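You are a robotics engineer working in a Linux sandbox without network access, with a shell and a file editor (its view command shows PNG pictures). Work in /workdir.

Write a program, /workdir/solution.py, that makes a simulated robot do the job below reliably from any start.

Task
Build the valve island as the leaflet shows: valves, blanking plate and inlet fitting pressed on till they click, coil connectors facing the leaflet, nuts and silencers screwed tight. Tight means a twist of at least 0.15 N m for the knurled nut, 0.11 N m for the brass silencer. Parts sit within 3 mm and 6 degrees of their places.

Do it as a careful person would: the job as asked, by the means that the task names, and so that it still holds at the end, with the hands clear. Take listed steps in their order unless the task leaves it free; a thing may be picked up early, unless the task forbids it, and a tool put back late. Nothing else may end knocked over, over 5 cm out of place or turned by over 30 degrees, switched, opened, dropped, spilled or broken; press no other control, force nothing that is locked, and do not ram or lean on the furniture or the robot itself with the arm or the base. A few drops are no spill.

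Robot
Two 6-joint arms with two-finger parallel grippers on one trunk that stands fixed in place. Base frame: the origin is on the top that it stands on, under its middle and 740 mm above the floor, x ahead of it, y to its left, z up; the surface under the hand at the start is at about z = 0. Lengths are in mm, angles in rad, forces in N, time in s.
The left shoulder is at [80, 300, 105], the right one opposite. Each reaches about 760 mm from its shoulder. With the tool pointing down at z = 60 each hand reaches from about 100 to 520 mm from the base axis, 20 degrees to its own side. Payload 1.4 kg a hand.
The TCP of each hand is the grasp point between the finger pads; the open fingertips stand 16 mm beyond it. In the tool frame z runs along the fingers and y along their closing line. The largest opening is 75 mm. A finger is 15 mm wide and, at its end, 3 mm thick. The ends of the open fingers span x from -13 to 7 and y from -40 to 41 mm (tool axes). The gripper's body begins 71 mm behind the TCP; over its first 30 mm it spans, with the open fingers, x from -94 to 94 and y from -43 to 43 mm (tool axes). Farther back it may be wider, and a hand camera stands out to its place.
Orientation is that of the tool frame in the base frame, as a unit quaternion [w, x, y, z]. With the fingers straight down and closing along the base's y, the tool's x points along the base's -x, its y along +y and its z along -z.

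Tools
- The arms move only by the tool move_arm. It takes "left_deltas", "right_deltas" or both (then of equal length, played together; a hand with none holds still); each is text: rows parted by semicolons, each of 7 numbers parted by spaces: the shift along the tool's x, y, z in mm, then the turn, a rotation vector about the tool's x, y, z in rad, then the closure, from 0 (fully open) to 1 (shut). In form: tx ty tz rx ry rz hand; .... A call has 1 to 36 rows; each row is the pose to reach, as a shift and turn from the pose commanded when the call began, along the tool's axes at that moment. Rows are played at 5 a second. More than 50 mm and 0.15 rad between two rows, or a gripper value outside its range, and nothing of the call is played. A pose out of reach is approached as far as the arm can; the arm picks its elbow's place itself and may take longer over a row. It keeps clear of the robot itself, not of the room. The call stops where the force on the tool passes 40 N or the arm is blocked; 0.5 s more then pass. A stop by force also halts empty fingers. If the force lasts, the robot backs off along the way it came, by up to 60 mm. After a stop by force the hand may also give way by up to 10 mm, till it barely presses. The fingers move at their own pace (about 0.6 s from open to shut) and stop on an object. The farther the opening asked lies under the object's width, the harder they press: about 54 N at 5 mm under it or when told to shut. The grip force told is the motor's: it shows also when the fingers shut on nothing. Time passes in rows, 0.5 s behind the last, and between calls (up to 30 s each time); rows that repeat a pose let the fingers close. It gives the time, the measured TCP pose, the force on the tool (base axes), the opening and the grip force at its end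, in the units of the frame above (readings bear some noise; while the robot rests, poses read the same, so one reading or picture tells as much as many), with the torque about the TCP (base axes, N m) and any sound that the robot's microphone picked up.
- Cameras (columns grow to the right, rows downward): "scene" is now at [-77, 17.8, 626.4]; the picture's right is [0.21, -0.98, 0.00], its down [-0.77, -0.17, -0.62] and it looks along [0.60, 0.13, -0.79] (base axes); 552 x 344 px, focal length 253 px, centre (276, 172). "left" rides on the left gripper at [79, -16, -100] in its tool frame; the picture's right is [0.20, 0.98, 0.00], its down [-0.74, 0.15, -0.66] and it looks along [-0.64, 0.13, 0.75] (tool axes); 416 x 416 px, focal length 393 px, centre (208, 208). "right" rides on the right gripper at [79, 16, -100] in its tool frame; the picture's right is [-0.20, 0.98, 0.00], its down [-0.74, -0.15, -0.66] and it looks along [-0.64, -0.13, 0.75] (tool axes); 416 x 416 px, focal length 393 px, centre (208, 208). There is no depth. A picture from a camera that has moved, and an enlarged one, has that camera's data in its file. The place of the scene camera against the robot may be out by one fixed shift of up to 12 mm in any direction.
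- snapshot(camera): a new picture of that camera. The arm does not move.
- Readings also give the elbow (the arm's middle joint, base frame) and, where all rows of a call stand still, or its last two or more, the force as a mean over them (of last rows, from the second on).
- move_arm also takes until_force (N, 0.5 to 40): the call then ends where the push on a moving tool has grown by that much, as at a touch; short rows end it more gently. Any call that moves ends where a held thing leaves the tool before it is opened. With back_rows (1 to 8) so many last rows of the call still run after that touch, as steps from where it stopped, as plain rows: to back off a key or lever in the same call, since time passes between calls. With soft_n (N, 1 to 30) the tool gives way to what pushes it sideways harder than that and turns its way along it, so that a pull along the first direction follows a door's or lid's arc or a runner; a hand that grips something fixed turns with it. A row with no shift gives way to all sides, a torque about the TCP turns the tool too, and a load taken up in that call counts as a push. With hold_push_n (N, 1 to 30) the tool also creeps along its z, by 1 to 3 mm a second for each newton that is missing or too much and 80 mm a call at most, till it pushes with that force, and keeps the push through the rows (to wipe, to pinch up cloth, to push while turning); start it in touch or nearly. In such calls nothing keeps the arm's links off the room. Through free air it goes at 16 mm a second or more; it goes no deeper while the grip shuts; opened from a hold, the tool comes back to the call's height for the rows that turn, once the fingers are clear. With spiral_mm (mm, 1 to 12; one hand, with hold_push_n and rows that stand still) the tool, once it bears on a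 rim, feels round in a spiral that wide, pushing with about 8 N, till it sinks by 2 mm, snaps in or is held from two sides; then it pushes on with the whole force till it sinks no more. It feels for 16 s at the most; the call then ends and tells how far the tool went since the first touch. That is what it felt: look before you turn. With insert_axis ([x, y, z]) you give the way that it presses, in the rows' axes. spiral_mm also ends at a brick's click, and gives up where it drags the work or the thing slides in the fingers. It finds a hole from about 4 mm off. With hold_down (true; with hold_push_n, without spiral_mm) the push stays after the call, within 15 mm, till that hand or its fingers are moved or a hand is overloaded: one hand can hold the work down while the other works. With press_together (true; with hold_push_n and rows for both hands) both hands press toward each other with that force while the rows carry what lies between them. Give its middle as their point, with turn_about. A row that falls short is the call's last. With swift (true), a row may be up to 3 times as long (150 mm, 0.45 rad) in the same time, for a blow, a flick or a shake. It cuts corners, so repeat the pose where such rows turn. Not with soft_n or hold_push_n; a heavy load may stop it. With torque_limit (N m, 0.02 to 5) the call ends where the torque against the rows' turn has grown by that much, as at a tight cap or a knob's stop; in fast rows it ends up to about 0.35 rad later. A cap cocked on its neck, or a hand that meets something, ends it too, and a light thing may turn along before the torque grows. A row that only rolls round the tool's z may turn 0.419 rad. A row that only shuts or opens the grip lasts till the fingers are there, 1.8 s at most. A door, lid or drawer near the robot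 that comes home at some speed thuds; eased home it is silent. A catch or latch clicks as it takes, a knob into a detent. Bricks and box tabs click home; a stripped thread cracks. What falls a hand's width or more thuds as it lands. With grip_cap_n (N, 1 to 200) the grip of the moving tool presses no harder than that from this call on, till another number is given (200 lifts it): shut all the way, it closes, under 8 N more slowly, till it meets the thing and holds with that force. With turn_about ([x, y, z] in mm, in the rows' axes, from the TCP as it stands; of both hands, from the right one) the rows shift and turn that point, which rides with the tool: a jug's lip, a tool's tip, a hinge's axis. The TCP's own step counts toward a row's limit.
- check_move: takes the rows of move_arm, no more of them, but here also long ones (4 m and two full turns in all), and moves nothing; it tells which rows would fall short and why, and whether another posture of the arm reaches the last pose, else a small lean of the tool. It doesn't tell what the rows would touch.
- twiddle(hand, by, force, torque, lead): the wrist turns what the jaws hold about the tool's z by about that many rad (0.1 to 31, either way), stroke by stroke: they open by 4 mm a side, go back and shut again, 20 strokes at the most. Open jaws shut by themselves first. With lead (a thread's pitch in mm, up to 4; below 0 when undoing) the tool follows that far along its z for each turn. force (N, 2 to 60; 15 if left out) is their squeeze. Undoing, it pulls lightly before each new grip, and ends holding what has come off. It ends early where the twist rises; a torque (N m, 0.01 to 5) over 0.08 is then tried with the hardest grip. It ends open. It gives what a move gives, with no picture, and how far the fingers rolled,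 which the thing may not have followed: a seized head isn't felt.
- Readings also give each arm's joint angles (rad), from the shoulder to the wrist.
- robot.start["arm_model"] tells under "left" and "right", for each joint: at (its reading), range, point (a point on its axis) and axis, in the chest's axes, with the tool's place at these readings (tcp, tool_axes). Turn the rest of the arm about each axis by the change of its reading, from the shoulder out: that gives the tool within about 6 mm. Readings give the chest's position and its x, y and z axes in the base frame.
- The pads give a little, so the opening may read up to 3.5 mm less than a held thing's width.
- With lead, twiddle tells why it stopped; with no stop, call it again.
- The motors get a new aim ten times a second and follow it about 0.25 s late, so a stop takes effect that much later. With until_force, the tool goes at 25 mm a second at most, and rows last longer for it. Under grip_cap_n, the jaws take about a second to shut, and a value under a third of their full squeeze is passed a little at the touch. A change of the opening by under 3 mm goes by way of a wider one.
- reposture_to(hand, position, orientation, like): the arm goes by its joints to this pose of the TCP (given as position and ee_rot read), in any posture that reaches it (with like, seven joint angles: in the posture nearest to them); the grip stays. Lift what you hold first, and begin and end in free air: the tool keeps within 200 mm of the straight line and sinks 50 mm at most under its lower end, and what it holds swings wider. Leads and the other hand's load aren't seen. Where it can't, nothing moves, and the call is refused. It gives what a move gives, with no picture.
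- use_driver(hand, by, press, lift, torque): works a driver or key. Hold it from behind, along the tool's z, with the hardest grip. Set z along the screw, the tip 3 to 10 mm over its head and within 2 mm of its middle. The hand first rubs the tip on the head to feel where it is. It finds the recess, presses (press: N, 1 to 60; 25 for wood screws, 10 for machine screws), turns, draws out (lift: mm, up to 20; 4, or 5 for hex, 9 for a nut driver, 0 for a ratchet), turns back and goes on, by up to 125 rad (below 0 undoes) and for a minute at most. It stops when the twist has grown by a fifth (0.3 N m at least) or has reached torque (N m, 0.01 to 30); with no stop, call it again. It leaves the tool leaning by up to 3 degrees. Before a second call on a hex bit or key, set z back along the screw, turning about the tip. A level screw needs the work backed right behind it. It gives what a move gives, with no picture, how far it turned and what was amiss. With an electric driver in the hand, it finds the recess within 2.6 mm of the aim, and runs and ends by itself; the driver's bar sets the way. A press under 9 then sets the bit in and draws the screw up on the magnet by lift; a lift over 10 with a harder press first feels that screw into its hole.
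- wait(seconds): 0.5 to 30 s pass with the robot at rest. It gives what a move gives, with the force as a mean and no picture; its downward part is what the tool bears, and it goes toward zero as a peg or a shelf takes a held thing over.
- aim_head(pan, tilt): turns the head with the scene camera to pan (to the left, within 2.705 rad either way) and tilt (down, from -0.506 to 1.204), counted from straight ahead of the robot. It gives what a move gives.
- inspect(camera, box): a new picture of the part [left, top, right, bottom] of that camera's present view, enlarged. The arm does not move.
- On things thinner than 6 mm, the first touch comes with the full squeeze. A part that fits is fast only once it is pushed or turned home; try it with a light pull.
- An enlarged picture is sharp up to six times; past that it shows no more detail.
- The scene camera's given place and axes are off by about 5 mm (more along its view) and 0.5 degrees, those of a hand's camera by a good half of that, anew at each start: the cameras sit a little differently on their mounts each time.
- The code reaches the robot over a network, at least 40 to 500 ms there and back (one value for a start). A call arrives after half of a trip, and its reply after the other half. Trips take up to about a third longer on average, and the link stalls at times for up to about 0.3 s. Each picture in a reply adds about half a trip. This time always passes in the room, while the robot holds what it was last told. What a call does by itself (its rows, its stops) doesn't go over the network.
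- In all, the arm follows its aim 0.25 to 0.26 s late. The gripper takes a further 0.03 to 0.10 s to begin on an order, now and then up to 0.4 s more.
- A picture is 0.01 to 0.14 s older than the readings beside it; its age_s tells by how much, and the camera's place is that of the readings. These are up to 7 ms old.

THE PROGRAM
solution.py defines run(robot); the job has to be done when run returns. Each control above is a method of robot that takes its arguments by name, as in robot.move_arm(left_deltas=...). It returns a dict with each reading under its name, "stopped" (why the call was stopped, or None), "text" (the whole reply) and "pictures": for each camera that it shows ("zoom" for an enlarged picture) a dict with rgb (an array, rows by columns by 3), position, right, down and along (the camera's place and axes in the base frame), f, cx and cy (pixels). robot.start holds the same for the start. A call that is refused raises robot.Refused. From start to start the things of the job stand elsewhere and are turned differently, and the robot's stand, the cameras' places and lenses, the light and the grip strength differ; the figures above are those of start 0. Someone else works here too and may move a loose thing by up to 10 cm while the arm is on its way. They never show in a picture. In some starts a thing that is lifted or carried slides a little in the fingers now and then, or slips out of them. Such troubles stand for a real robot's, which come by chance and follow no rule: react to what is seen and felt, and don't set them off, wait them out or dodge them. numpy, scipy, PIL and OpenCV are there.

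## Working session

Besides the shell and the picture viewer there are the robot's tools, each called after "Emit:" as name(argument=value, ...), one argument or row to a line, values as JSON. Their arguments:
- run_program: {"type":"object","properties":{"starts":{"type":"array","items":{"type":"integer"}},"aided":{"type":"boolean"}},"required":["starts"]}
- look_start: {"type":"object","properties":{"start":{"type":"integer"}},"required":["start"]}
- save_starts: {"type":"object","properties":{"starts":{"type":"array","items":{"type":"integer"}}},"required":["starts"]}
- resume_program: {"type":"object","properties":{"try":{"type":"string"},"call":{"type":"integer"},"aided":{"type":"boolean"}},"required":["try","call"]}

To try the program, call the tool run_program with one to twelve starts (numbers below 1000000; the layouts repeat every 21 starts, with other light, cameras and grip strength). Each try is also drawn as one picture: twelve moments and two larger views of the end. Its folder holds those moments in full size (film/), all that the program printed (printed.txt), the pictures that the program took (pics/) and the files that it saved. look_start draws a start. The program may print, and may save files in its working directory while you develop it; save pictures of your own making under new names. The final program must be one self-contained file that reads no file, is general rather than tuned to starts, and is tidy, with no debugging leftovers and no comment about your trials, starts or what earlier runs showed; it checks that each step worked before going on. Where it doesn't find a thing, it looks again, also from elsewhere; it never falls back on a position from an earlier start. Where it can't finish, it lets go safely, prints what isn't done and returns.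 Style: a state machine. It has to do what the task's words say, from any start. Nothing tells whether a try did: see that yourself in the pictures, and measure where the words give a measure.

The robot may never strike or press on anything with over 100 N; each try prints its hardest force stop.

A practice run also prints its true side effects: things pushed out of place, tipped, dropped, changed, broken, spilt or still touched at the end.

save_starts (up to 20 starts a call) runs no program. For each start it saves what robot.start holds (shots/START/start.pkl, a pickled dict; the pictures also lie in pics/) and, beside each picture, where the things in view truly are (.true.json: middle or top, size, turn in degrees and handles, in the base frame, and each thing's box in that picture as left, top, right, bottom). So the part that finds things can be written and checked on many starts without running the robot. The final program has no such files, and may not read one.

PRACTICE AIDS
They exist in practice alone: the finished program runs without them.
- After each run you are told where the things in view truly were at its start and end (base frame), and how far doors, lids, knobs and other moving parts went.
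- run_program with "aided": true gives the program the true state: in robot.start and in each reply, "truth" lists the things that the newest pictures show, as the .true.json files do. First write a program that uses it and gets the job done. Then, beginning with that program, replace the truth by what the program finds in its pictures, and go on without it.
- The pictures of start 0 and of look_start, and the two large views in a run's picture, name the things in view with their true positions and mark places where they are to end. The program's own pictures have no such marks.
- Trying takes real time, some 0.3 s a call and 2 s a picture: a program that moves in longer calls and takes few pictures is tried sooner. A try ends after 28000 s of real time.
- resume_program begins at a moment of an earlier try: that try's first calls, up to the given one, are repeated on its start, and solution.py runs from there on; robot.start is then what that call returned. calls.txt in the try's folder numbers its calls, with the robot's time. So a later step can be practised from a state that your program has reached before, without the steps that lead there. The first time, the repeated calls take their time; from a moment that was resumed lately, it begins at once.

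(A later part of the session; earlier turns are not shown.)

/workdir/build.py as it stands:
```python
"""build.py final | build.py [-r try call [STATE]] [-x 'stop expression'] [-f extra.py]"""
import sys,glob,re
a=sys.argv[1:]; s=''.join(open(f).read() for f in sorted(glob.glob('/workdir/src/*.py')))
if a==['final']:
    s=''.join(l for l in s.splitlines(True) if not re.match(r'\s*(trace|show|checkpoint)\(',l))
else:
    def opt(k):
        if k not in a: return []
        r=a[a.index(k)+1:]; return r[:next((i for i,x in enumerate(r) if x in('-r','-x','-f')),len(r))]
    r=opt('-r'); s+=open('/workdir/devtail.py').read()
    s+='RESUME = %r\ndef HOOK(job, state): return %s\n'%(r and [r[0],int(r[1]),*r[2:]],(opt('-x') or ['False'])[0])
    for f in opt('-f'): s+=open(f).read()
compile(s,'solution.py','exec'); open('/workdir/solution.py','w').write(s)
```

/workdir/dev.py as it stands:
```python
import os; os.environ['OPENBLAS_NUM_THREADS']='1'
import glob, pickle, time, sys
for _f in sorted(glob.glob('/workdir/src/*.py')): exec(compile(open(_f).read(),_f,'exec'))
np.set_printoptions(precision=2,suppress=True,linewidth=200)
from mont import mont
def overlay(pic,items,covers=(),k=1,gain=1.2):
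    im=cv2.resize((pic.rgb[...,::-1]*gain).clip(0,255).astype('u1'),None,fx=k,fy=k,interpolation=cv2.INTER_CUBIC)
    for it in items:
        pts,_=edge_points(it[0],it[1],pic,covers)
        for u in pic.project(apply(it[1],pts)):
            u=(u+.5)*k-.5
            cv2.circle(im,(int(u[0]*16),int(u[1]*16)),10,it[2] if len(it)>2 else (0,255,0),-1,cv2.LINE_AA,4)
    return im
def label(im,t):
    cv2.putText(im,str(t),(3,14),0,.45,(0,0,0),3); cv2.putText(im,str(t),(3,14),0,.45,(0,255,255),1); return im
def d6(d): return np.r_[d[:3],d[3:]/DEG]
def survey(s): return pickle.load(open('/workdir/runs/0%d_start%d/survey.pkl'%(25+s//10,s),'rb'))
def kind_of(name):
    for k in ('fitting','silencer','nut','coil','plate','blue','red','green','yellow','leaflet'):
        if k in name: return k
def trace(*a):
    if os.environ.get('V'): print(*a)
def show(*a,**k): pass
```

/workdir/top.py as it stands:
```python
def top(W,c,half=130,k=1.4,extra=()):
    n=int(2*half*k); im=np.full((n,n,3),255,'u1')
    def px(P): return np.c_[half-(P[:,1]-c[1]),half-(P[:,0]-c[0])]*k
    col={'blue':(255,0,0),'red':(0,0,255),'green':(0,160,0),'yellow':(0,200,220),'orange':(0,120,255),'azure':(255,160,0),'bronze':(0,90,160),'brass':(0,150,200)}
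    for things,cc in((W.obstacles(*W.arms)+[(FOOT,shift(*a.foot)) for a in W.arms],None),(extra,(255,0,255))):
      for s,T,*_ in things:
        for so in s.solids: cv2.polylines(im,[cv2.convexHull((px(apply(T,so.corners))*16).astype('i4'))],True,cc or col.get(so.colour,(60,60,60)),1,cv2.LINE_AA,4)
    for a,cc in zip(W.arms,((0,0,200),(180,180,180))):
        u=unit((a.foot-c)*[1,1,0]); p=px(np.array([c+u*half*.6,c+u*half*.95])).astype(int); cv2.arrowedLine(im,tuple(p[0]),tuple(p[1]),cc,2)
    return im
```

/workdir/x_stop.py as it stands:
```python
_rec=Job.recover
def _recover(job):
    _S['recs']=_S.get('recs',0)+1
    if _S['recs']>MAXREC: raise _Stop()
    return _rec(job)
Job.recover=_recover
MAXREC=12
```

Emit:
run_program(
  starts=[308,309,310,311,312,313,314,315,316,317,318,319],
  aided=false,
)

```text
start 308: the program ran to its end; ended at 2732 s after 1544 calls; force stops 0; side effects: none; picture: runs/049_start308/film.png
truly, at the start (base frame, mm): solenoid coil middle [102.0, 121.0, 14.0], turned 149.0 degrees; solenoid coil middle [181.0, 257.0, 14.0], turned 87.0 degrees; solenoid coil middle [259.0, 78.0, 14.0], turned -53.0 degrees; solenoid coil middle [165.0, 32.0, 14.0], turned -101.0 degrees; knurled nut middle [230.0, 362.0, 8.0], turned -171.0 degrees; red valve middle [663.0, 429.0, 33.0], turned 153.0 degrees; knurled nut middle [255.0, -97.0, 8.0], turned 95.0 degrees; green valve middle [686.0, 281.0, 33.0], turned 18.0 degrees; knurled nut middle [296.0, 377.0, 8.0], turned 163.0 degrees; knurled nut middle [307.0, 174.0, 8.0], turned 54.0 degrees; brass silencer middle [335.0, 357.0, 9.0], turned 43.0 degrees; brass silencer middle [331.0, 50.0, 22.0], turned 124.0 degrees; blue inlet fitting middle [425.0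, 180.0, 20.0], turned 30.0 degrees; blanking plate middle [760.0, 584.0, 8.0], turned 17.0 degrees; leaflet middle [543.0, 33.0, 133.0], turned -144.0 degrees
truly, at the end (base frame, mm): solenoid coil middle [446.0, 353.0, 82.0], turned -134.0 degrees; solenoid coil middle [316.0, 223.0, 82.0], turned -136.0 degrees; solenoid coil middle [348.0, 256.0, 82.0], turned -136.0 degrees; solenoid coil middle [413.0, 321.0, 82.0], turned -136.0 degrees; blue valve middle [428.0, 371.0, 73.0], turned -135.0 degrees; knurled nut middle [441.0, 358.0, 104.0], turned 151.0 degrees; red valve middle [395.0, 339.0, 73.0], turned -136.0 degrees; knurled nut middle [312.0, 228.0, 104.0], turned -138.0 degrees; green valve middle [331.0, 274.0, 74.0], turned -136.0 degrees; knurled nut middle [409.0, 325.0, 104.0], turned 153.0 degrees; yellow valve middle [298.0, 241.0, 74.0], turned -136.0 degrees; knurled nut middle [345.0, 260.0, 104.0], turned 158.0 degrees; brass silencer middle [463.0, 407.0, 53.0], turned -51.0 degrees; brass silencer middle [230.0, 173.0, 53.0], turned 93.0 degrees; blue inlet fitting middle [263.0, 206.0, 46.0], turned 48.0 degrees; blanking plate middle [363.0, 306.0, 48.0], turned -135.0 degrees
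Trouble in FETCH: the silencer is not where it was
Trouble in INSERT: the blue has slipped out
Trouble in SET_DOWN: the coil has slipped out
The valve island is built.

start 309: the simulator could not run this start; take another

start 310: the program ran to its end; ended at 2341 s after 1331 calls; force stops 0; side effects: none; picture: runs/049_start310/film.png
truly, at the start (base frame, mm): solenoid coil middle [47.0, -126.0, 14.0], turned -80.0 degrees; solenoid coil middle [43.0, 132.0, 14.0], turned 72.0 degrees; solenoid coil middle [149.0, 335.0, 14.0], turned -105.0 degrees; solenoid coil middle [125.0, 4.0, 14.0], turned 126.0 degrees; blue valve middle [547.0, 316.0, 33.0], turned 160.0 degrees; knurled nut middle [299.0, 104.0, 8.0], turned 37.0 degrees; red valve middle [224.0, 456.0, 33.0], turned 78.0 degrees; knurled nut middle [478.0, 248.0, 8.0], turned 122.0 degrees; green valve middle [461.0, 384.0, 33.0], turned -53.0 degrees; knurled nut middle [401.0, 191.0, 8.0], turned 87.0 degrees; yellow valve middle [324.0, 491.0, 33.0], turned 166.0 degrees; knurled nut middle [-17.0, 331.0, 8.0], turned -85.0 degrees; brass silencer middle [505.0, 508.0, 22.0], turned -131.0 degrees; brass silencer middle [274.0, 190.0, 22.0], turned 4.0 degrees; blue inlet fitting middle [377.0, 270.0, 20.0], turned -19.0 degrees; blanking plate middle [643.0, 531.0, 8.0], turned 125.0 degrees
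truly, at the end (base frame, mm): solenoid coil middle [277.0, 256.0, 82.0], turned -134.0 degrees; red valve middle [325.0, 339.0, 73.0], turned -136.0 degrees; knurled nut middle [273.0, 260.0, 104.0], turned 99.0 degrees; green valve middle [260.0, 274.0, 73.0], turned -135.0 degrees; knurled nut middle [-17.0, 331.0, 8.0], turned -85.0 degrees; blanking plate middle [292.0, 306.0, 48.0], turned -135.0 degrees; leaflet middle [502.0, 39.0, 133.0], turned -128.0 degrees
Trouble in CHOOSE: the nut can't be got at
Trouble in CHOOSE: the nut can't be got at
Trouble in CHOOSE: the nut can't be got at
Trouble in CHOOSE: the nut can't be got at
Trouble in CHOOSE: the nut can't be got at
Trouble in CHOOSE: the nut can't be got at
Trouble in CHOOSE: the nut can't be got at
Trouble in CHOOSE: the nut can't be got at
Trouble in CHOOSE: the nut can't be got at
Trouble in CHOOSE: the nut can't be got at
Trouble in CHOOSE: the nut can't be got at
Trouble in CHOOSE: the nut can't be got at
Trouble in CHOOSE: the nut can't be got at
Trouble in CHOOSE: the nut can't be got at
Trouble in CHOOSE: the nut can't be got at
Trouble in CHOOSE: the nut can't be got at
Trouble in CHOOSE: the nut can't be got at
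Trouble in CHOOSE: the nut can't be got at
Trouble in CHOOSE: the nut can't be got at
Trouble in CHOOSE: the nut can't be got at
Trouble in CHOOSE: the nut can't be got at
Trouble in CHOOSE: the nut can't be got at
Not done: nut on the coil on the yellow valve

start 311: the program ran to its end; ended at 2088 s after 1264 calls; force stops 0; side effects: none; picture: runs/049_start311/film.png
truly, at the start (base frame, mm): solenoid coil middle [423.0, -448.0, 14.0], turned -149.0 degrees; solenoid coil middle [602.0, -197.0, 14.0], turned 144.0 degrees; solenoid coil middle [351.0, -288.0, 14.0], turned 83.0 degrees; solenoid coil middle [530.0, -450.0, 14.0], turned 117.0 degrees; blue valve middle [308.0, 5.0, 33.0], turned -147.0 degrees; knurled nut middle [452.0, -106.0, 8.0], turned -129.0 degrees; red valve middle [235.0, 170.0, 33.0], turned 119.0 degrees; knurled nut middle [688.0, -260.0, 8.0], turned 53.0 degrees; green valve middle [302.0, -205.0, 33.0], turned 34.0 degrees; knurled nut middle [279.0, -372.0, 8.0], turned -16.0 degrees; yellow valve middle [126.0, 77.0, 33.0], turned 34.0 degrees; knurled nut middle [450.0, -363.0, 8.0], turned 17.0 degrees; brass silencer middle [80.0, -42.0, 22.0], turned 19.0 degrees; brass silencer middle [569.0, -252.0, 22.0], turned 151.0 degrees; blue inlet fitting middle [261.0, -236.0, 20.0], turned -12.0 degrees; blanking plate middle [11.0, 108.0, 8.0], turned 64.0 degrees
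truly, at the end (base frame, mm): solenoid coil middle [280.0, -47.0, 82.0], turned -45.0 degrees; solenoid coil middle [378.0, -144.0, 82.0], turned -47.0 degrees; solenoid coil middle [248.0, -15.0, 82.0], turned -47.0 degrees; solenoid coil middle [345.0, -111.0, 82.0], turned -47.0 degrees; blue valve middle [230.0, -32.0, 73.0], turned -46.0 degrees; knurled nut middle [340.0, -115.0, 104.0], turned 162.0 degrees; red valve middle [262.0, -64.0, 73.0], turned -46.0 degrees; knurled nut middle [374.0, -148.0, 104.0], turned 118.0 degrees; green valve middle [327.0, -129.0, 74.0], turned -46.0 degrees; knurled nut middle [243.0, -19.0, 104.0], turned -10.0 degrees; yellow valve middle [360.0, -162.0, 73.0], turned -46.0 degrees; knurled nut middle [276.0, -51.0, 104.0], turned 3.0 degrees; brass silencer middle [194.0, 4.0, 53.0], turned -148.0 degrees; brass silencer middle [428.0, -230.0, 53.0], turned -149.0 degrees; blue inlet fitting middle [395.0, -197.0, 46.0], turned 122.0 degrees; blanking plate middle [295.0, -97.0, 48.0], turned -45.0 degrees
The valve island is built.

start 312: the program ran to its end; ended at 2896 s after 1569 calls; force stops 0; side effects: none; picture: runs/049_start312/film.png
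truly, at the start (base frame, mm): solenoid coil middle [471.0, -186.0, 14.0], turned 12.0 degrees; solenoid coil middle [580.0, -181.0, 14.0], turned -111.0 degrees; solenoid coil middle [772.0, -301.0, 14.0], turned -112.0 degrees; solenoid coil middle [701.0, -156.0, 14.0], turned 8.0 degrees; blue valve middle [327.0, 110.0, 33.0], turned 172.0 degrees; knurled nut middle [397.0, -75.0, 8.0], turned 43.0 degrees; red valve middle [233.0, -271.0, 33.0], turned 55.0 degrees; knurled nut middle [318.0, -266.0, 8.0], turned -70.0 degrees; green valve middle [185.0, -104.0, 33.0], turned 69.0 degrees; yellow valve middle [211.0, 37.0, 33.0], turned 31.0 degrees; brass silencer middle [467.0, -110.0, 22.0], turned 48.0 degrees; brass silencer middle [574.0, -317.0, 22.0], turned -132.0 degrees; blue inlet fitting middle [415.0, 42.0, 20.0], turned -177.0 degrees; blanking plate middle [66.0, 155.0, 8.0], turned -156.0 degrees; leaflet middle [563.0, 89.0, 133.0], turned -46.0 degrees
truly, at the end (base frame, mm): solenoid coil middle [318.0, -85.0, 82.0], turned -45.0 degrees; solenoid coil middle [449.0, -215.0, 82.0], turned -45.0 degrees; solenoid coil middle [415.0, -182.0, 82.0], turned -44.0 degrees; solenoid coil middle [351.0, -118.0, 82.0], turned -46.0 degrees; blue valve middle [301.0, -103.0, 73.0], turned -46.0 degrees; knurled nut middle [411.0, -186.0, 104.0], turned 60.0 degrees; red valve middle [333.0, -135.0, 73.0], turned -46.0 degrees; knurled nut middle [314.0, -89.0, 104.0], turned 162.0 degrees; green valve middle [398.0, -200.0, 73.0], turned -45.0 degrees; knurled nut middle [445.0, -219.0, 104.0], turned 52.0 degrees; yellow valve middle [431.0, -232.0, 74.0], turned -46.0 degrees; knurled nut middle [347.0, -122.0, 104.0], turned 137.0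 degrees; brass silencer middle [265.0, -67.0, 53.0], turned 19.0 degrees; brass silencer middle [499.0, -301.0, 53.0], turned -41.0 degrees; blue inlet fitting middle [465.0, -267.0, 46.0], turned 157.0 degrees; blanking plate middle [366.0, -168.0, 48.0], turned -45.0 degrees
The valve island is built.

start 313: the program ran to its end; ended at 2907 s after 1673 calls; force stops 1, the hardest at 40 N; side effects: none; picture: runs/049_start313/film.png
truly, at the start (base frame, mm): solenoid coil middle [742.0, -152.0, 14.0], turned -39.0 degrees; solenoid coil middle [526.0, -356.0, 14.0], turned -157.0 degrees; solenoid coil middle [583.0, -108.0, 14.0], turned -111.0 degrees; blue valve middle [453.0, -66.0, 33.0], turned 71.0 degrees; knurled nut middle [355.0, 102.0, 8.0], turned -32.0 degrees; red valve middle [206.0, 45.0, 33.0], turned -106.0 degrees; knurled nut middle [768.0, -265.0, 8.0], turned -151.0 degrees; green valve middle [134.0, -153.0, 33.0], turned -95.0 degrees; knurled nut middle [575.0, -217.0, 8.0], turned 71.0 degrees; yellow valve middle [78.0, 100.0, 33.0], turned 160.0 degrees; brass silencer middle [522.0, -139.0, 22.0], turned -13.0 degrees; brass silencer middle [426.0, 15.0, 22.0], turned 18.0 degrees; blue inlet fitting middle [280.0, -252.0, 20.0], turned -22.0 degrees; blanking plate middle [150.0, 163.0, 8.0], turned -26.0 degrees; leaflet middle [556.0, 139.0, 133.0], turned -46.0 degrees
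truly, at the end (base frame, mm): solenoid coil middle [380.0, -147.0, 82.0], turned -44.0 degrees; solenoid coil middle [315.0, -82.0, 82.0], turned -45.0 degrees; solenoid coil middle [412.0, -179.0, 82.0], turned -44.0 degrees; solenoid coil middle [283.0, -50.0, 82.0], turned -45.0 degrees; blue valve middle [265.0, -67.0, 73.0], turned -46.0 degrees; knurled nut middle [376.0, -151.0, 104.0], turned -15.0 degrees; red valve middle [298.0, -100.0, 73.0], turned -46.0 degrees; knurled nut middle [311.0, -87.0, 104.0], turned -156.0 degrees; green valve middle [362.0, -164.0, 73.0], turned -46.0 degrees; knurled nut middle [408.0, -183.0, 104.0], turned 148.0 degrees; yellow valve middle [395.0, -197.0, 73.0], turned -45.0 degrees; knurled nut middle [279.0, -54.0, 104.0], turned 34.0 degrees; brass silencer middle [230.0, -32.0, 53.0], turned 77.0 degrees; blanking plate middle [330.0, -132.0, 48.0], turned -45.0 degrees; leaflet middle [556.0, 139.0, 133.0], turned -46.0 degrees
Trouble in SET_DOWN: the nut has slipped out
Trouble in PUSH: the blue has slipped out
Trouble in INSERT: the plate has slipped out
Trouble in FETCH: the nut lies another way round
The valve island is built.

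start 314: the program ran to its end; ended at 1818 s after 1145 calls; force stops 0; side effects: none; picture: runs/049_start314/film.png
truly, at the start (base frame, mm): solenoid coil middle [524.0, -380.0, 14.0], turned 27.0 degrees; solenoid coil middle [385.0, -427.0, 14.0], turned -132.0 degrees; solenoid coil middle [308.0, -278.0, 14.0], turned -120.0 degrees; blue valve middle [260.0, 164.0, 33.0], turned 96.0 degrees; knurled nut middle [472.0, -212.0, 8.0], turned -49.0 degrees; red valve middle [113.0, 112.0, 33.0], turned -75.0 degrees; knurled nut middle [235.0, -232.0, 8.0], turned 25.0 degrees; green valve middle [8.0, 129.0, 33.0], turned 151.0 degrees; yellow valve middle [152.0, -264.0, 33.0], turned -147.0 degrees; knurled nut middle [605.0, -360.0, 8.0], turned -167.0 degrees; brass silencer middle [117.0, -131.0, 22.0], turned 122.0 degrees; brass silencer middle [327.0, -348.0, 22.0], turned -149.0 degrees; blue inlet fitting middle [260.0, -18.0, 20.0], turned 27.0 degrees; blanking plate middle [209.0, 34.0, 8.0], turned 149.0 degrees; leaflet middle [599.0, -11.0, 133.0], turned -34.0 degrees
truly, at the end (base frame, mm): solenoid coil middle [413.0, -251.0, 82.0], turned -45.0 degrees; solenoid coil middle [315.0, -153.0, 82.0], turned -45.0 degrees; solenoid coil middle [283.0, -121.0, 82.0], turned -45.0 degrees; solenoid coil middle [380.0, -218.0, 82.0], turned -45.0 degrees; blue valve middle [265.0, -138.0, 73.0], turned -46.0 degrees; knurled nut middle [311.0, -157.0, 104.0], turned -15.0 degrees; red valve middle [298.0, -170.0, 73.0], turned -46.0 degrees; knurled nut middle [279.0, -125.0, 104.0], turned -127.0 degrees; green valve middle [363.0, -235.0, 73.0], turned -46.0 degrees; knurled nut middle [376.0, -222.0,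 104.0], turned 79.0 degrees; yellow valve middle [395.0, -268.0, 73.0], turned -46.0 degrees; knurled nut middle [409.0, -255.0, 104.0], turned -134.0 degrees; brass silencer middle [230.0, -103.0, 53.0], turned -118.0 degrees; brass silencer middle [463.0, -336.0, 53.0], turned -90.0 degrees; blue inlet fitting middle [430.0, -303.0, 46.0], turned 86.0 degrees; blanking plate middle [330.0, -203.0, 48.0], turned -45.0 degrees
The valve island is built.

start 315: the program ran to its end; ended at 2956 s after 1715 calls; force stops 0; side effects: none; picture: runs/049_start315/film.png
truly, at the start (base frame, mm): solenoid coil middle [423.0, -174.0, 14.0], turned -135.0 degrees; solenoid coil middle [172.0, -4.0, 14.0], turned 114.0 degrees; solenoid coil middle [249.0, 15.0, 14.0], turned -122.0 degrees; solenoid coil middle [272.0, 268.0, 14.0], turned -67.0 degrees; blue valve middle [457.0, 496.0, 33.0], turned 158.0 degrees; knurled nut middle [232.0, 322.0, 8.0], turned 46.0 degrees; red valve middle [610.0, 320.0, 33.0], turned -50.0 degrees; knurled nut middle [309.0, 208.0, 8.0], turned 35.0 degrees; green valve middle [540.0, 251.0, 33.0], turned -62.0 degrees; knurled nut middle [515.0, 138.0, 8.0], turned -131.0 degrees; yellow valve middle [763.0, 345.0, 33.0], turned -39.0 degrees; knurled nut middle [474.0, -92.0, 8.0], turned 6.0 degrees; brass silencer middle [598.0, 156.0, 22.0], turned -117.0 degrees; brass silencer middle [231.0, 128.0, 22.0], turned 132.0 degrees; blue inlet fitting middle [419.0, 104.0, 20.0], turned 62.0 degrees; blanking plate middle [710.0, 627.0, 8.0], turned -162.0 degrees
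truly, at the end (base frame, mm): solenoid coil middle [387.0, 153.0, 83.0], turned -137.0 degrees; solenoid coil middle [483.0, 250.0, 82.0], turned -136.0 degrees; solenoid coil middle [419.0, 184.0, 82.0], turned -136.0 degrees; solenoid coil middle [515.0, 282.0, 82.0], turned -136.0 degrees; blue valve middle [499.0, 301.0, 73.0], turned -136.0 degrees; knurled nut middle [512.0, 287.0, 104.0], turned -23.0 degrees; red valve middle [466.0, 268.0, 73.0], turned -136.0 degrees; knurled nut middle [479.0, 254.0, 104.0], turned -47.0 degrees; green valve middle [401.0, 203.0, 74.0], turned -136.0 degrees; knurled nut middle [415.0, 188.0, 104.0], turned -46.0 degrees; yellow valve middle [370.0, 171.0, 74.0], turned -136.0 degrees; knurled nut middle [384.0, 157.0, 105.0], turned 38.0 degrees; brass silencer middle [301.0, 103.0, 53.0], turned -69.0 degrees; brass silencer middle [534.0, 336.0, 53.0], turned 148.0 degrees; blue inlet fitting middle [334.0, 136.0, 46.0], turned -135.0 degrees; blanking plate middle [433.0, 235.0, 48.0], turned -135.0 degrees
Trouble in CALIBRATE: the right hand doesn't find the manifold
Trouble in INSERT: the nut has slipped out
Trouble in VERIFY: the nut on the coil on the green valve is not in its place
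The valve island is built.

start 316: the program ran to its end; ended at 2337 s after 1614 calls; force stops 0; side effects: none; picture: runs/049_start316/film.png
truly, at the start (base frame, mm): solenoid coil middle [289.0, 282.0, 14.0], turned 140.0 degrees; solenoid coil middle [245.0, 185.0, 14.0], turned 115.0 degrees; solenoid coil middle [176.0, 118.0, 14.0], turned 34.0 degrees; solenoid coil middle [263.0, -56.0, 14.0], turned 88.0 degrees; blue valve middle [681.0, 254.0, 33.0], turned -92.0 degrees; knurled nut middle [175.0, -89.0, 8.0], turned 68.0 degrees; knurled nut middle [366.0, 266.0, 8.0], turned 86.0 degrees; green valve middle [524.0, 361.0, 33.0], turned 147.0 degrees; knurled nut middle [245.0, -172.0, 8.0], turned 66.0 degrees; yellow valve middle [617.0, 196.0, 33.0], turned 46.0 degrees; brass silencer middle [429.0, 352.0, 22.0], turned 9.0 degrees; brass silencer middle [522.0, 197.0, 22.0], turned 56.0 degrees; blue inlet fitting middle [332.0, -81.0, 20.0], turned -78.0 degrees; blanking plate middle [563.0, 289.0, 8.0], turned 140.0 degrees; leaflet middle [579.0, -77.0, 133.0], turned -132.0 degrees
truly, at the end (base frame, mm): solenoid coil middle [446.0, 212.0, 82.0], turned -135.0 degrees; solenoid coil middle [348.0, 114.0, 82.0], turned -137.0 degrees; solenoid coil middle [412.0, 179.0, 82.0], turned -137.0 degrees; solenoid coil middle [316.0, 82.0, 82.0], turned -135.0 degrees; knurled nut middle [344.0, 119.0, 104.0], turned 122.0 degrees; red valve middle [395.0, 197.0, 73.0], turned -136.0 degrees; knurled nut middle [408.0, 184.0, 104.0], turned 152.0 degrees; green valve middle [330.0, 132.0, 73.0], turned -136.0 degrees; knurled nut middle [311.0, 86.0, 104.0], turned 177.0 degrees; yellow valve middle [298.0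, 100.0, 73.0], turned -136.0 degrees; knurled nut middle [441.0, 216.0, 104.0], turned -86.0 degrees; brass silencer middle [230.0, 32.0, 53.0], turned 89.0 degrees; blanking plate middle [363.0, 165.0, 48.0], turned -135.0 degrees; leaflet middle [579.0, -77.0, 133.0], turned -132.0 degrees
Trouble in SET_DOWN: the coil has slipped out
Trouble in FETCH: the coil is not where it was
Trouble in FETCH: the coil lies another way round
The valve island is built.

start 317: the program ran to its end; ended at 2725 s after 1790 calls; force stops 0; side effects: none; picture: runs/049_start317/film.png
truly, at the start (base frame, mm): solenoid coil middle [497.0, -218.0, 14.0], turned 74.0 degrees; solenoid coil middle [454.0, -338.0, 14.0], turned -53.0 degrees; solenoid coil middle [580.0, -369.0, 14.0], turned 90.0 degrees; solenoid coil middle [551.0, -157.0, 14.0], turned -170.0 degrees; blue valve middle [326.0, 214.0, 33.0], turned -71.0 degrees; red valve middle [199.0, -127.0, 33.0], turned 70.0 degrees; knurled nut middle [274.0, -280.0, 8.0], turned 128.0 degrees; green valve middle [249.0, 123.0, 33.0], turned 152.0 degrees; yellow valve middle [175.0, 8.0, 33.0], turned 123.0 degrees; knurled nut middle [556.0, -502.0, 8.0], turned 42.0 degrees; brass silencer middle [208.0, -209.0, 22.0], turned -41.0 degrees; brass silencer middle [391.0, -81.0, 22.0], turned -156.0 degrees; blue inlet fitting middle [496.0, -71.0, 20.0], turned 44.0 degrees; blanking plate middle [179.0, 193.0, 8.0], turned 130.0 degrees; leaflet middle [601.0, 73.0, 133.0], turned -42.0 degrees
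truly, at the end (base frame, mm): solenoid coil middle [283.0, -50.0, 82.0], turned -47.0 degrees; solenoid coil middle [381.0, -147.0, 82.0], turned -42.0 degrees; solenoid coil middle [412.0, -179.0, 82.0], turned -44.0 degrees; solenoid coil middle [315.0, -82.0, 82.0], turned -45.0 degrees; blue valve middle [265.0, -67.0, 73.0], turned -46.0 degrees; knurled nut middle [377.0, -152.0, 104.0], turned -140.0 degrees; red valve middle [298.0, -100.0, 73.0], turned -46.0 degrees; knurled nut middle [279.0, -54.0, 104.0], turned 85.0 degrees; green valve middle [363.0, -165.0, 73.0], turned -46.0 degrees; knurled nut middle [311.0, -87.0, 104.0], turned 81.0 degrees; yellow valve middle [395.0, -197.0, 73.0], turned -45.0 degrees; knurled nut middle [409.0, -184.0, 104.0], turned 108.0 degrees; brass silencer middle [230.0, -32.0, 53.0], turned -71.0 degrees; brass silencer middle [463.0, -265.0, 53.0], turned 166.0 degrees; blue inlet fitting middle [430.0, -232.0, 46.0], turned -121.0 degrees; blanking plate middle [330.0, -132.0, 48.0], turned -45.0 degrees
Trouble in SET_DOWN: the plate has slipped out
Trouble in SET_DOWN: the plate has slipped out
Trouble in FETCH: the plate has slipped out
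The valve island is built.

start 318: the program ran to its end; ended at 2172 s after 1387 calls; force stops 0; side effects: none; picture: runs/049_start318/film.png
truly, at the start (base frame, mm): solenoid coil middle [288.0, -203.0, 14.0], turned -138.0 degrees; solenoid coil middle [376.0, -417.0, 14.0], turned -169.0 degrees; solenoid coil middle [639.0, -331.0, 14.0], turned -78.0 degrees; solenoid coil middle [551.0, -442.0, 14.0], turned 14.0 degrees; blue valve middle [438.0, -123.0, 33.0], turned 55.0 degrees; knurled nut middle [759.0, -385.0, 8.0], turned 104.0 degrees; red valve middle [305.0, 4.0, 33.0], turned 126.0 degrees; knurled nut middle [617.0, -195.0, 8.0], turned 168.0 degrees; green valve middle [256.0, 99.0, 33.0], turned 81.0 degrees; knurled nut middle [366.0, -306.0, 8.0], turned -54.0 degrees; yellow valve middle [263.0, -302.0, 33.0], turned 44.0 degrees; knurled nut middle [399.0, -346.0, 8.0], turned 133.0 degrees; brass silencer middle [619.0, -234.0, 22.0], turned -147.0 degrees; brass silencer middle [582.0, -278.0, 22.0], turned -29.0 degrees; blue inlet fitting middle [498.0, -161.0, 20.0], turned -157.0 degrees; blanking plate middle [153.0, -23.0, 8.0], turned 179.0 degrees
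truly, at the end (base frame, mm): solenoid coil middle [354.0, -121.0, 82.0], turned -47.0 degrees; solenoid coil middle [386.0, -153.0, 82.0], turned -44.0 degrees; solenoid coil middle [483.0, -250.0, 82.0], turned -43.0 degrees; solenoid coil middle [452.0, -219.0, 82.0], turned -47.0 degrees; blue valve middle [336.0, -138.0, 73.0], turned -46.0 degrees; knurled nut middle [447.0, -223.0, 104.0], turned 139.0 degrees; red valve middle [368.0, -170.0, 73.0], turned -46.0 degrees; knurled nut middle [480.0, -255.0, 104.0], turned -141.0 degrees; green valve middle [434.0, -236.0, 73.0], turned -46.0 degrees; knurled nut middle [349.0, -125.0, 104.0], turned 164.0 degrees; yellow valve middle [466.0, -268.0, 73.0], turned -46.0 degrees; knurled nut middle [382.0, -157.0, 104.0], turned 105.0 degrees; brass silencer middle [534.0, -336.0, 53.0], turned -103.0 degrees; brass silencer middle [301.0, -103.0, 53.0], turned 105.0 degrees; blue inlet fitting middle [501.0, -303.0, 46.0], turned 38.0 degrees; blanking plate middle [401.0, -203.0, 48.0], turned -45.0 degrees
Trouble in INSERT: the coil has slipped out
Trouble in FETCH: the coil lies another way round
Trouble in FETCH: the coil is not where it was
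Trouble in FETCH: the coil is not where it was
Trouble in FETCH: the coil is not where it was
The valve island is built.

start 319: the program ran to its end; ended at 2353 s after 1578 calls; force stops 0; side effects: none; picture: runs/049_start319/film.png
truly, at the start (base frame, mm): solenoid coil middle [529.0, -198.0, 14.0], turned 4.0 degrees; solenoid coil middle [598.0, -396.0, 14.0], turned -82.0 degrees; solenoid coil middle [668.0, -344.0, 14.0], turned 86.0 degrees; solenoid coil middle [492.0, -386.0, 14.0], turned -127.0 degrees; blue valve middle [389.0, -86.0, 33.0], turned 30.0 degrees; knurled nut middle [592.0, -182.0, 8.0], turned -18.0 degrees; red valve middle [114.0, 66.0, 33.0], turned -110.0 degrees; green valve middle [254.0, 38.0, 33.0], turned -88.0 degrees; yellow valve middle [185.0, -246.0, 33.0], turned 168.0 degrees; knurled nut middle [463.0, -156.0, 8.0], turned 38.0 degrees; brass silencer middle [501.0, -129.0, 22.0], turned 9.0 degrees; brass silencer middle [436.0, -322.0, 22.0], turned 83.0 degrees; blue inlet fitting middle [418.0, 40.0, 20.0], turned 163.0 degrees; blanking plate middle [168.0, -18.0, 8.0], turned 175.0 degrees; leaflet middle [581.0, 64.0, 133.0], turned -47.0 degrees
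truly, at the end (base frame, mm): solenoid coil middle [351.0, -118.0, 82.0], turned -46.0 degrees; solenoid coil middle [449.0, -215.0, 82.0], turned -45.0 degrees; solenoid coil middle [416.0, -182.0, 82.0], turned -44.0 degrees; solenoid coil middle [318.0, -85.0, 82.0], turned -45.0 degrees; blue valve middle [301.0, -103.0, 73.0], turned -46.0 degrees; knurled nut middle [347.0, -122.0, 104.0], turned 28.0 degrees; red valve middle [333.0, -135.0, 73.0], turned -46.0 degrees; knurled nut middle [411.0, -187.0, 104.0], turned 151.0 degrees; green valve middle [398.0, -200.0, 73.0], turned -46.0 degrees; knurled nut middle [445.0, -218.0, 104.0], turned 157.0 degrees; yellow valve middle [431.0, -232.0, 74.0], turned -46.0 degrees; knurled nut middle [314.0, -89.0, 104.0], turned 107.0 degrees; brass silencer middle [499.0, -301.0, 53.0], turned 59.0 degrees; brass silencer middle [265.0, -67.0, 53.0], turned -120.0 degrees; blue inlet fitting middle [465.0, -267.0, 46.0], turned -16.0 degrees; blanking plate middle [366.0, -168.0, 48.0], turned -45.0 degrees
Trouble in INSERT: the silencer has slipped out
Trouble in INSERT: the coil has slipped out
Trouble in FETCH: the coil lies another way round
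Trouble in FETCH: the coil lies another way round
Trouble in FETCH: the coil lies another way round
Trouble in FETCH: the coil lies another way round
Trouble in FETCH: the nut is not where it was
The valve island is built.
```

```bash
cd /workdir; ls runs/049_start315 runs/049_start315/film | head -30 | tr '\n' ' '; sed -n '300,303p' runs/049_start315/calls.txt | cut -c1-260; for d in runs/049_*; do [ -f $d/calls.txt ] && echo $d $(grep -o "snap\b" $d/calls.txt | wc -l) $(grep -o "\bpop\b" $d/calls.txt | wc -l); done; grep -n -i "force\b.*stop\|stopped" runs/049_start313/calls.txt | cut -c1-60,200-400 | head
```

```text
runs/049_start315: calls.txt film film.png pics printed.txt solution.py  runs/049_start315/film: 00_0s.png 01_62s.png 02_153s.png 03_303s.png 04_593s.png 05_812s.png 06_1003s.png 07_1374s.png 08_1878s.png 09_2317s.png 10_2637s.png 11_2956s.png 300 582.5 s move_arm
301 584.5 s move_arm
302 586.5 s move_arm
303 588.5 s move_arm
runs/049_start308 0 0
runs/049_start310 0 0
runs/049_start311 0 0
runs/049_start312 0 0
runs/049_start313 0 0
runs/049_start314 0 0
runs/049_start315 0 0
runs/049_start316 0 0
runs/049_start317 0 0
runs/049_start318 0 0
runs/049_start319 0 0
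```

View /workdir/runs/049_start315/film.png

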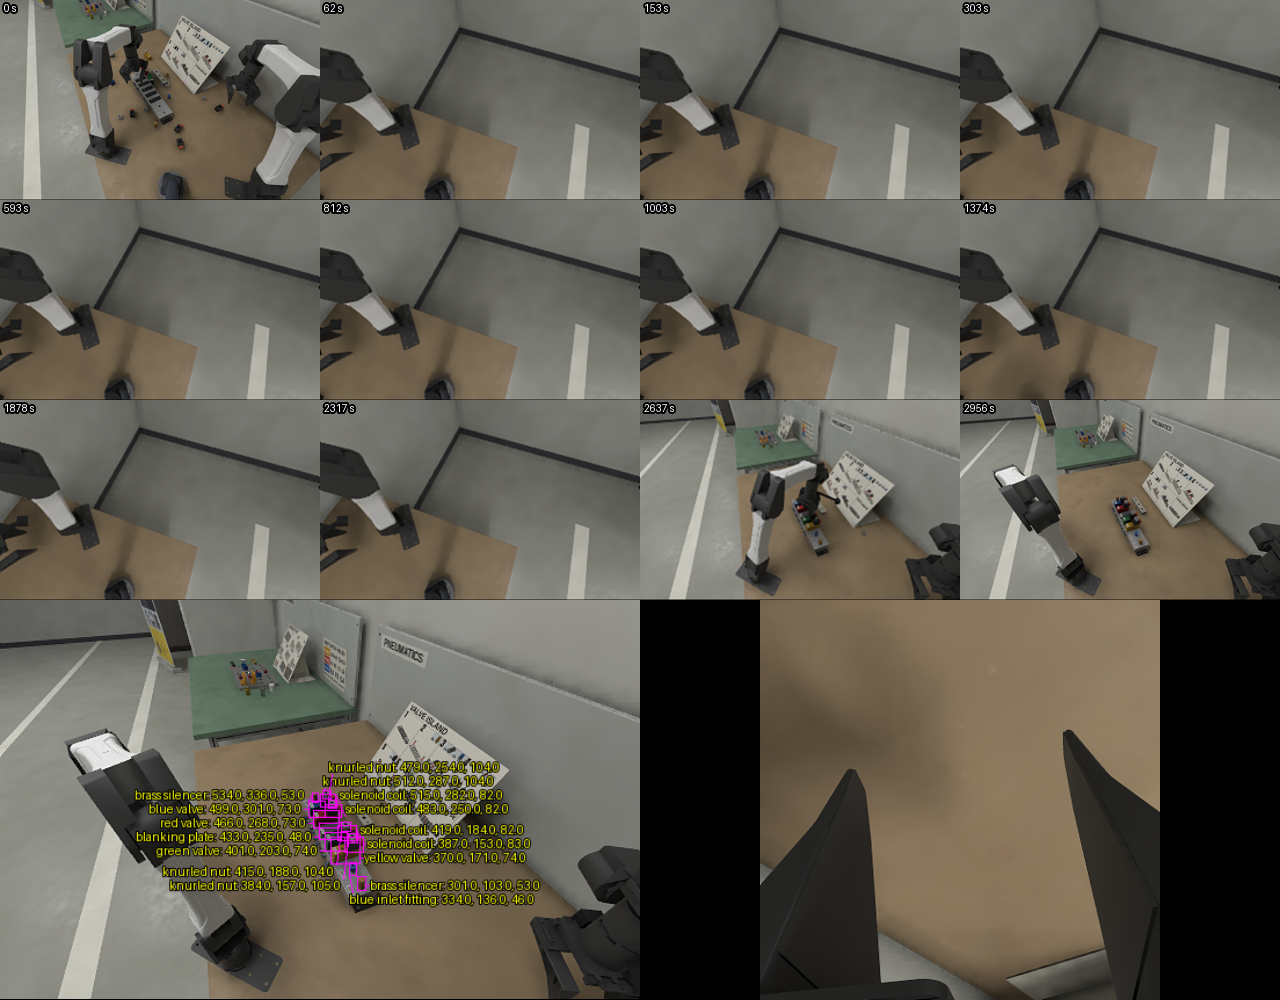

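```bash
cd /workdir; awk '{print $4}' runs/049_start310/calls.txt | uniq -c | awk '{n+=$1; if($2=="check_move" && $1>2) print n, $1}' | tr '\n' ';'; echo; cat dry.py | head -70; python3 build.py -x 'state.name=="FETCH" and job.part.kind!="nut" or state.name=="SET_DOWN" or _S["t"]>500' -f x_stop.py
```

```text
708 9;
"""decision logic over the layouts with the skills stubbed out"""
from t14 import *
exec(open('top.py').read())
def checkpoint(*a): pass
def trace(*a):
    if a[0]=='TROUBLE' and os.environ.get('ONE'): pickle.dump((J.world.loose and [(p.kind,p.T) for p in J.world.loose],[(A.q,A.width,A.load and (A.load.kind,A.load.T)) for A in J.world.arms],[s.filled for s in J.world.slots],GOAL,J.world.arms.index(J.arm)),open('tmp/stuck%d.pkl'%S,'wb'))
    if a[0]=='TROUBLE': OUT.append('!!'+str(a[1])); J.patience-=60+300*bool(os.environ.get('ONE')); cv2.imwrite('tmp/stuck%d.png'%S,label(top(J.world,J.part.middle,220,.8),'%d %s %d'%(S,J.part.kind,norm(J.part.middle-J.world.arms[0].foot))))
import dev; dev.checkpoint=checkpoint; dev.trace=trace
def put(A,q): A.told=A.commanded=inv(A.bias)@A.tool_pose(q)
Arm.picture=lambda *a:None
Arm.permits=lambda *a,**k:True
def travel(w,goal):
    global GOAL; GOAL=goal
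    r=plan_route(w.arm,goal,w.world.obstacles(w.arm)); put(w.arm,goal)
Worker.set_opening=lambda *a:None; Worker.travel=travel; Worker.move=lambda w,p:put(w.arm,p[-1])
class Dry(Job):
    def calibrate(j): j.arm.calibrated=True; OUT.append('CAL'); return State.CHOOSE
    def examine(j):
        W,p=j.world,j.part; arm=min(W.arms,key=lambda a:abs(norm(p.middle-a.foot)-330)-150*(a is j.arm))
        if not j.employ(arm): return State.CALIBRATE
        j.view_of(p.middle,p); p.checked=True; return State.CHOOSE
    def fetch(j):
        m,p,A=j.move,j.part,j.arm; T=m.source@m.grip; g=A.self_gap(A.postures(T)[0],j.world.arms)
        OUT.append(p.kind[:3]+'%s%d%s%s%s'%('' if A is j.world.arms[0] else 'O',round(-math.asin(T[2,0])/DEG),'w' if m.width>40 else 's' if m.width<10 else '','(%.0f)'%m.play if m.play<3.5 else '','<%d>'%g if g<20 else '')+('' if m.final else '>'))
        A.width=m.width+10; j.worker.approach(T,max(T[2,3],apply(p.T,p.shape.corners)[:,2].max())+22-T[2,3])
        j.world.loose.remove(p); A.load=Part(p.kind,inv(m.grip),1,1); put(A,A.above(T,[25])[0])
        return State.PUSH if j.pushed else State.INSERT if m.final else State.SET_DOWN
    def set_down(j):
        j.worker.approach(j.move.target@j.move.grip,14); j.arm.load=None; j.worker.rise(60)
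        j.part.T=j.move.target; j.part.spaced=True; j.world.loose.append(j.part); return State.EXAMINE
    def insert(j):
        s=j.slot; j.worker.approach(j.move.target@j.move.grip,s.meets_at-s.rests_at+12); j.arm.load=None; j.worker.rise(40); j.employ(j.world.arms[0])
        if s.thread:
            r=plan_strokes(j.arm,apply(j.world.M@s.seat,(s.thread.grip_height+s.rests_at)*UP),s.rests_at,HOLDS[s.kind][0][2]+13,j.world.obstacles(j.arm,*[x for x in j.world.slots if x.seat[0,3]==s.seat[0,3]]))
            if len(r)<17: OUT.append('[%d]'%(len(r)*7.5-7.5))
        s.filled=True; v=s.under.under if s.kind=='nut' else s
        if v.clicks:
            t0=time.time(); T,c,o=plan_press(j.world,j.arm,v,j.world.M@v.seat); j.arm.width=o; j.worker.approach(T,9); j.worker.rise(55)
            if os.environ.get('P'): OUT.append('P%d/%d/%.0f/%.1fs'%(o,-math.asin(T[2,0])/DEG,clearance(j.arm,j.arm.postures(T)[0],j.world.obstacles(j.arm,v),o),time.time()-t0))
        s.filled=s.fast=s.done=True; return State.CHOOSE
    def push(j):
        A,p=j.arm,j.pushed; d=plan_push(A,p,j.world.obstacles(p,A),*((j.move.width,[(A.load.shape,A.load.T)]) if A.load else ()))
        OUT.append('PUSH:%s@%d/t%d/%d%s'%(p.kind[:3],norm(p.middle-A.foot),math.acos(-d.tool[2,2])/DEG+.5,norm(d.step),'r'*int(d.riding)))
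        A.width=A.width if A.load else 0; j.worker.approach(d.tool,50)
        p.T=shift(*d.step)@p.T; put(A,A.above(shift(*d.step)@d.tool,[70])[0]); return State.SET_DOWN if A.load else State.CHOOSE
    def search(j): OUT.append('SEARCH'); return None
    def recover(j): j.arm.load=None; return State.CHOOSE
    def finish(j): return None
for S in map(int,sys.argv[1:]):
    W=make(S); OUT=[]; t0=time.time(); J=Dry.__new__(Dry); J.world=W; J.head=type('H',(),{'picture':lambda *a:OUT.append('HEAD')})(); J.worker=Worker(W.arms[0],W); J.robot=type('R',(),{'Refused':KeyError})
    J.slot=J.part=J.move=J.pushed=None; J.most_done,J.patience,J.searches,J.peers_left=0,PATIENCE,0,0; W.arms[0].calibrated=True
    for A in W.arms:
        q=A.q; A.errors=ERROR_USUAL.copy(); A.errors[3]=float(os.environ.get('J4',-2))*DEG; A.assume(A.errors); A.home=A.swung_out if A is W.arms[0] else A.drawn_in; put(A,A.home)
    for p in W.loose: p.checked=p.spaced=False
    J.run(State.CHOOSE)
    print(S,'%.0fs'%(time.time()-t0),'done',J.most_done,'moves',len(OUT),' '.join(o for o in OUT if os.environ.get('ALL') or not re.fullmatch(r'[a-z]{3}-?\d+>?',o)),flush=True)
```

Emit:
run_program(
  starts=[310],
  aided=true,
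)

```text
start 310: the program ran to its end; ended at 166 s after 116 calls; force stops 0; side effects: none; picture: runs/050_start310/film.png
truly, at the start (base frame, mm): solenoid coil middle [47.0, -126.0, 14.0], turned -80.0 degrees; solenoid coil middle [43.0, 132.0, 14.0], turned 72.0 degrees; solenoid coil middle [149.0, 335.0, 14.0], turned -105.0 degrees; solenoid coil middle [125.0, 4.0, 14.0], turned 126.0 degrees; blue valve middle [547.0, 316.0, 33.0], turned 160.0 degrees; knurled nut middle [299.0, 104.0, 8.0], turned 37.0 degrees; red valve middle [224.0, 456.0, 33.0], turned 78.0 degrees; knurled nut middle [478.0, 248.0, 8.0], turned 122.0 degrees; green valve middle [461.0, 384.0, 33.0], turned -53.0 degrees; knurled nut middle [401.0, 191.0, 8.0], turned 87.0 degrees; yellow valve middle [324.0, 491.0, 33.0], turned 166.0 degrees; knurled nut middle [-17.0, 331.0, 8.0], turned -85.0 degrees; brass silencer middle [505.0, 508.0, 22.0], turned -131.0 degrees; brass silencer middle [274.0, 190.0, 22.0], turned 4.0 degrees; blue inlet fitting middle [377.0, 270.0, 20.0], turned -19.0 degrees; blanking plate middle [643.0, 531.0, 8.0], turned 125.0 degrees
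truly, at the end (base frame, mm): solenoid coil middle [47.0, -126.0, 14.0], turned -80.0 degrees; solenoid coil middle [149.0, 335.0, 14.0], turned -105.0 degrees; solenoid coil middle [125.0, 4.0, 14.0], turned 126.0 degrees; blue valve middle [547.0, 316.0, 33.0], turned 160.0 degrees; green valve middle [461.0, 384.0, 33.0], turned -53.0 degrees; brass silencer middle [505.0, 508.0, 22.0], turned -131.0 degrees; blanking plate middle [643.0, 531.0, 8.0], turned 125.0 degrees; leaflet middle [502.0, 39.0, 133.0], turned -128.0 degrees
```

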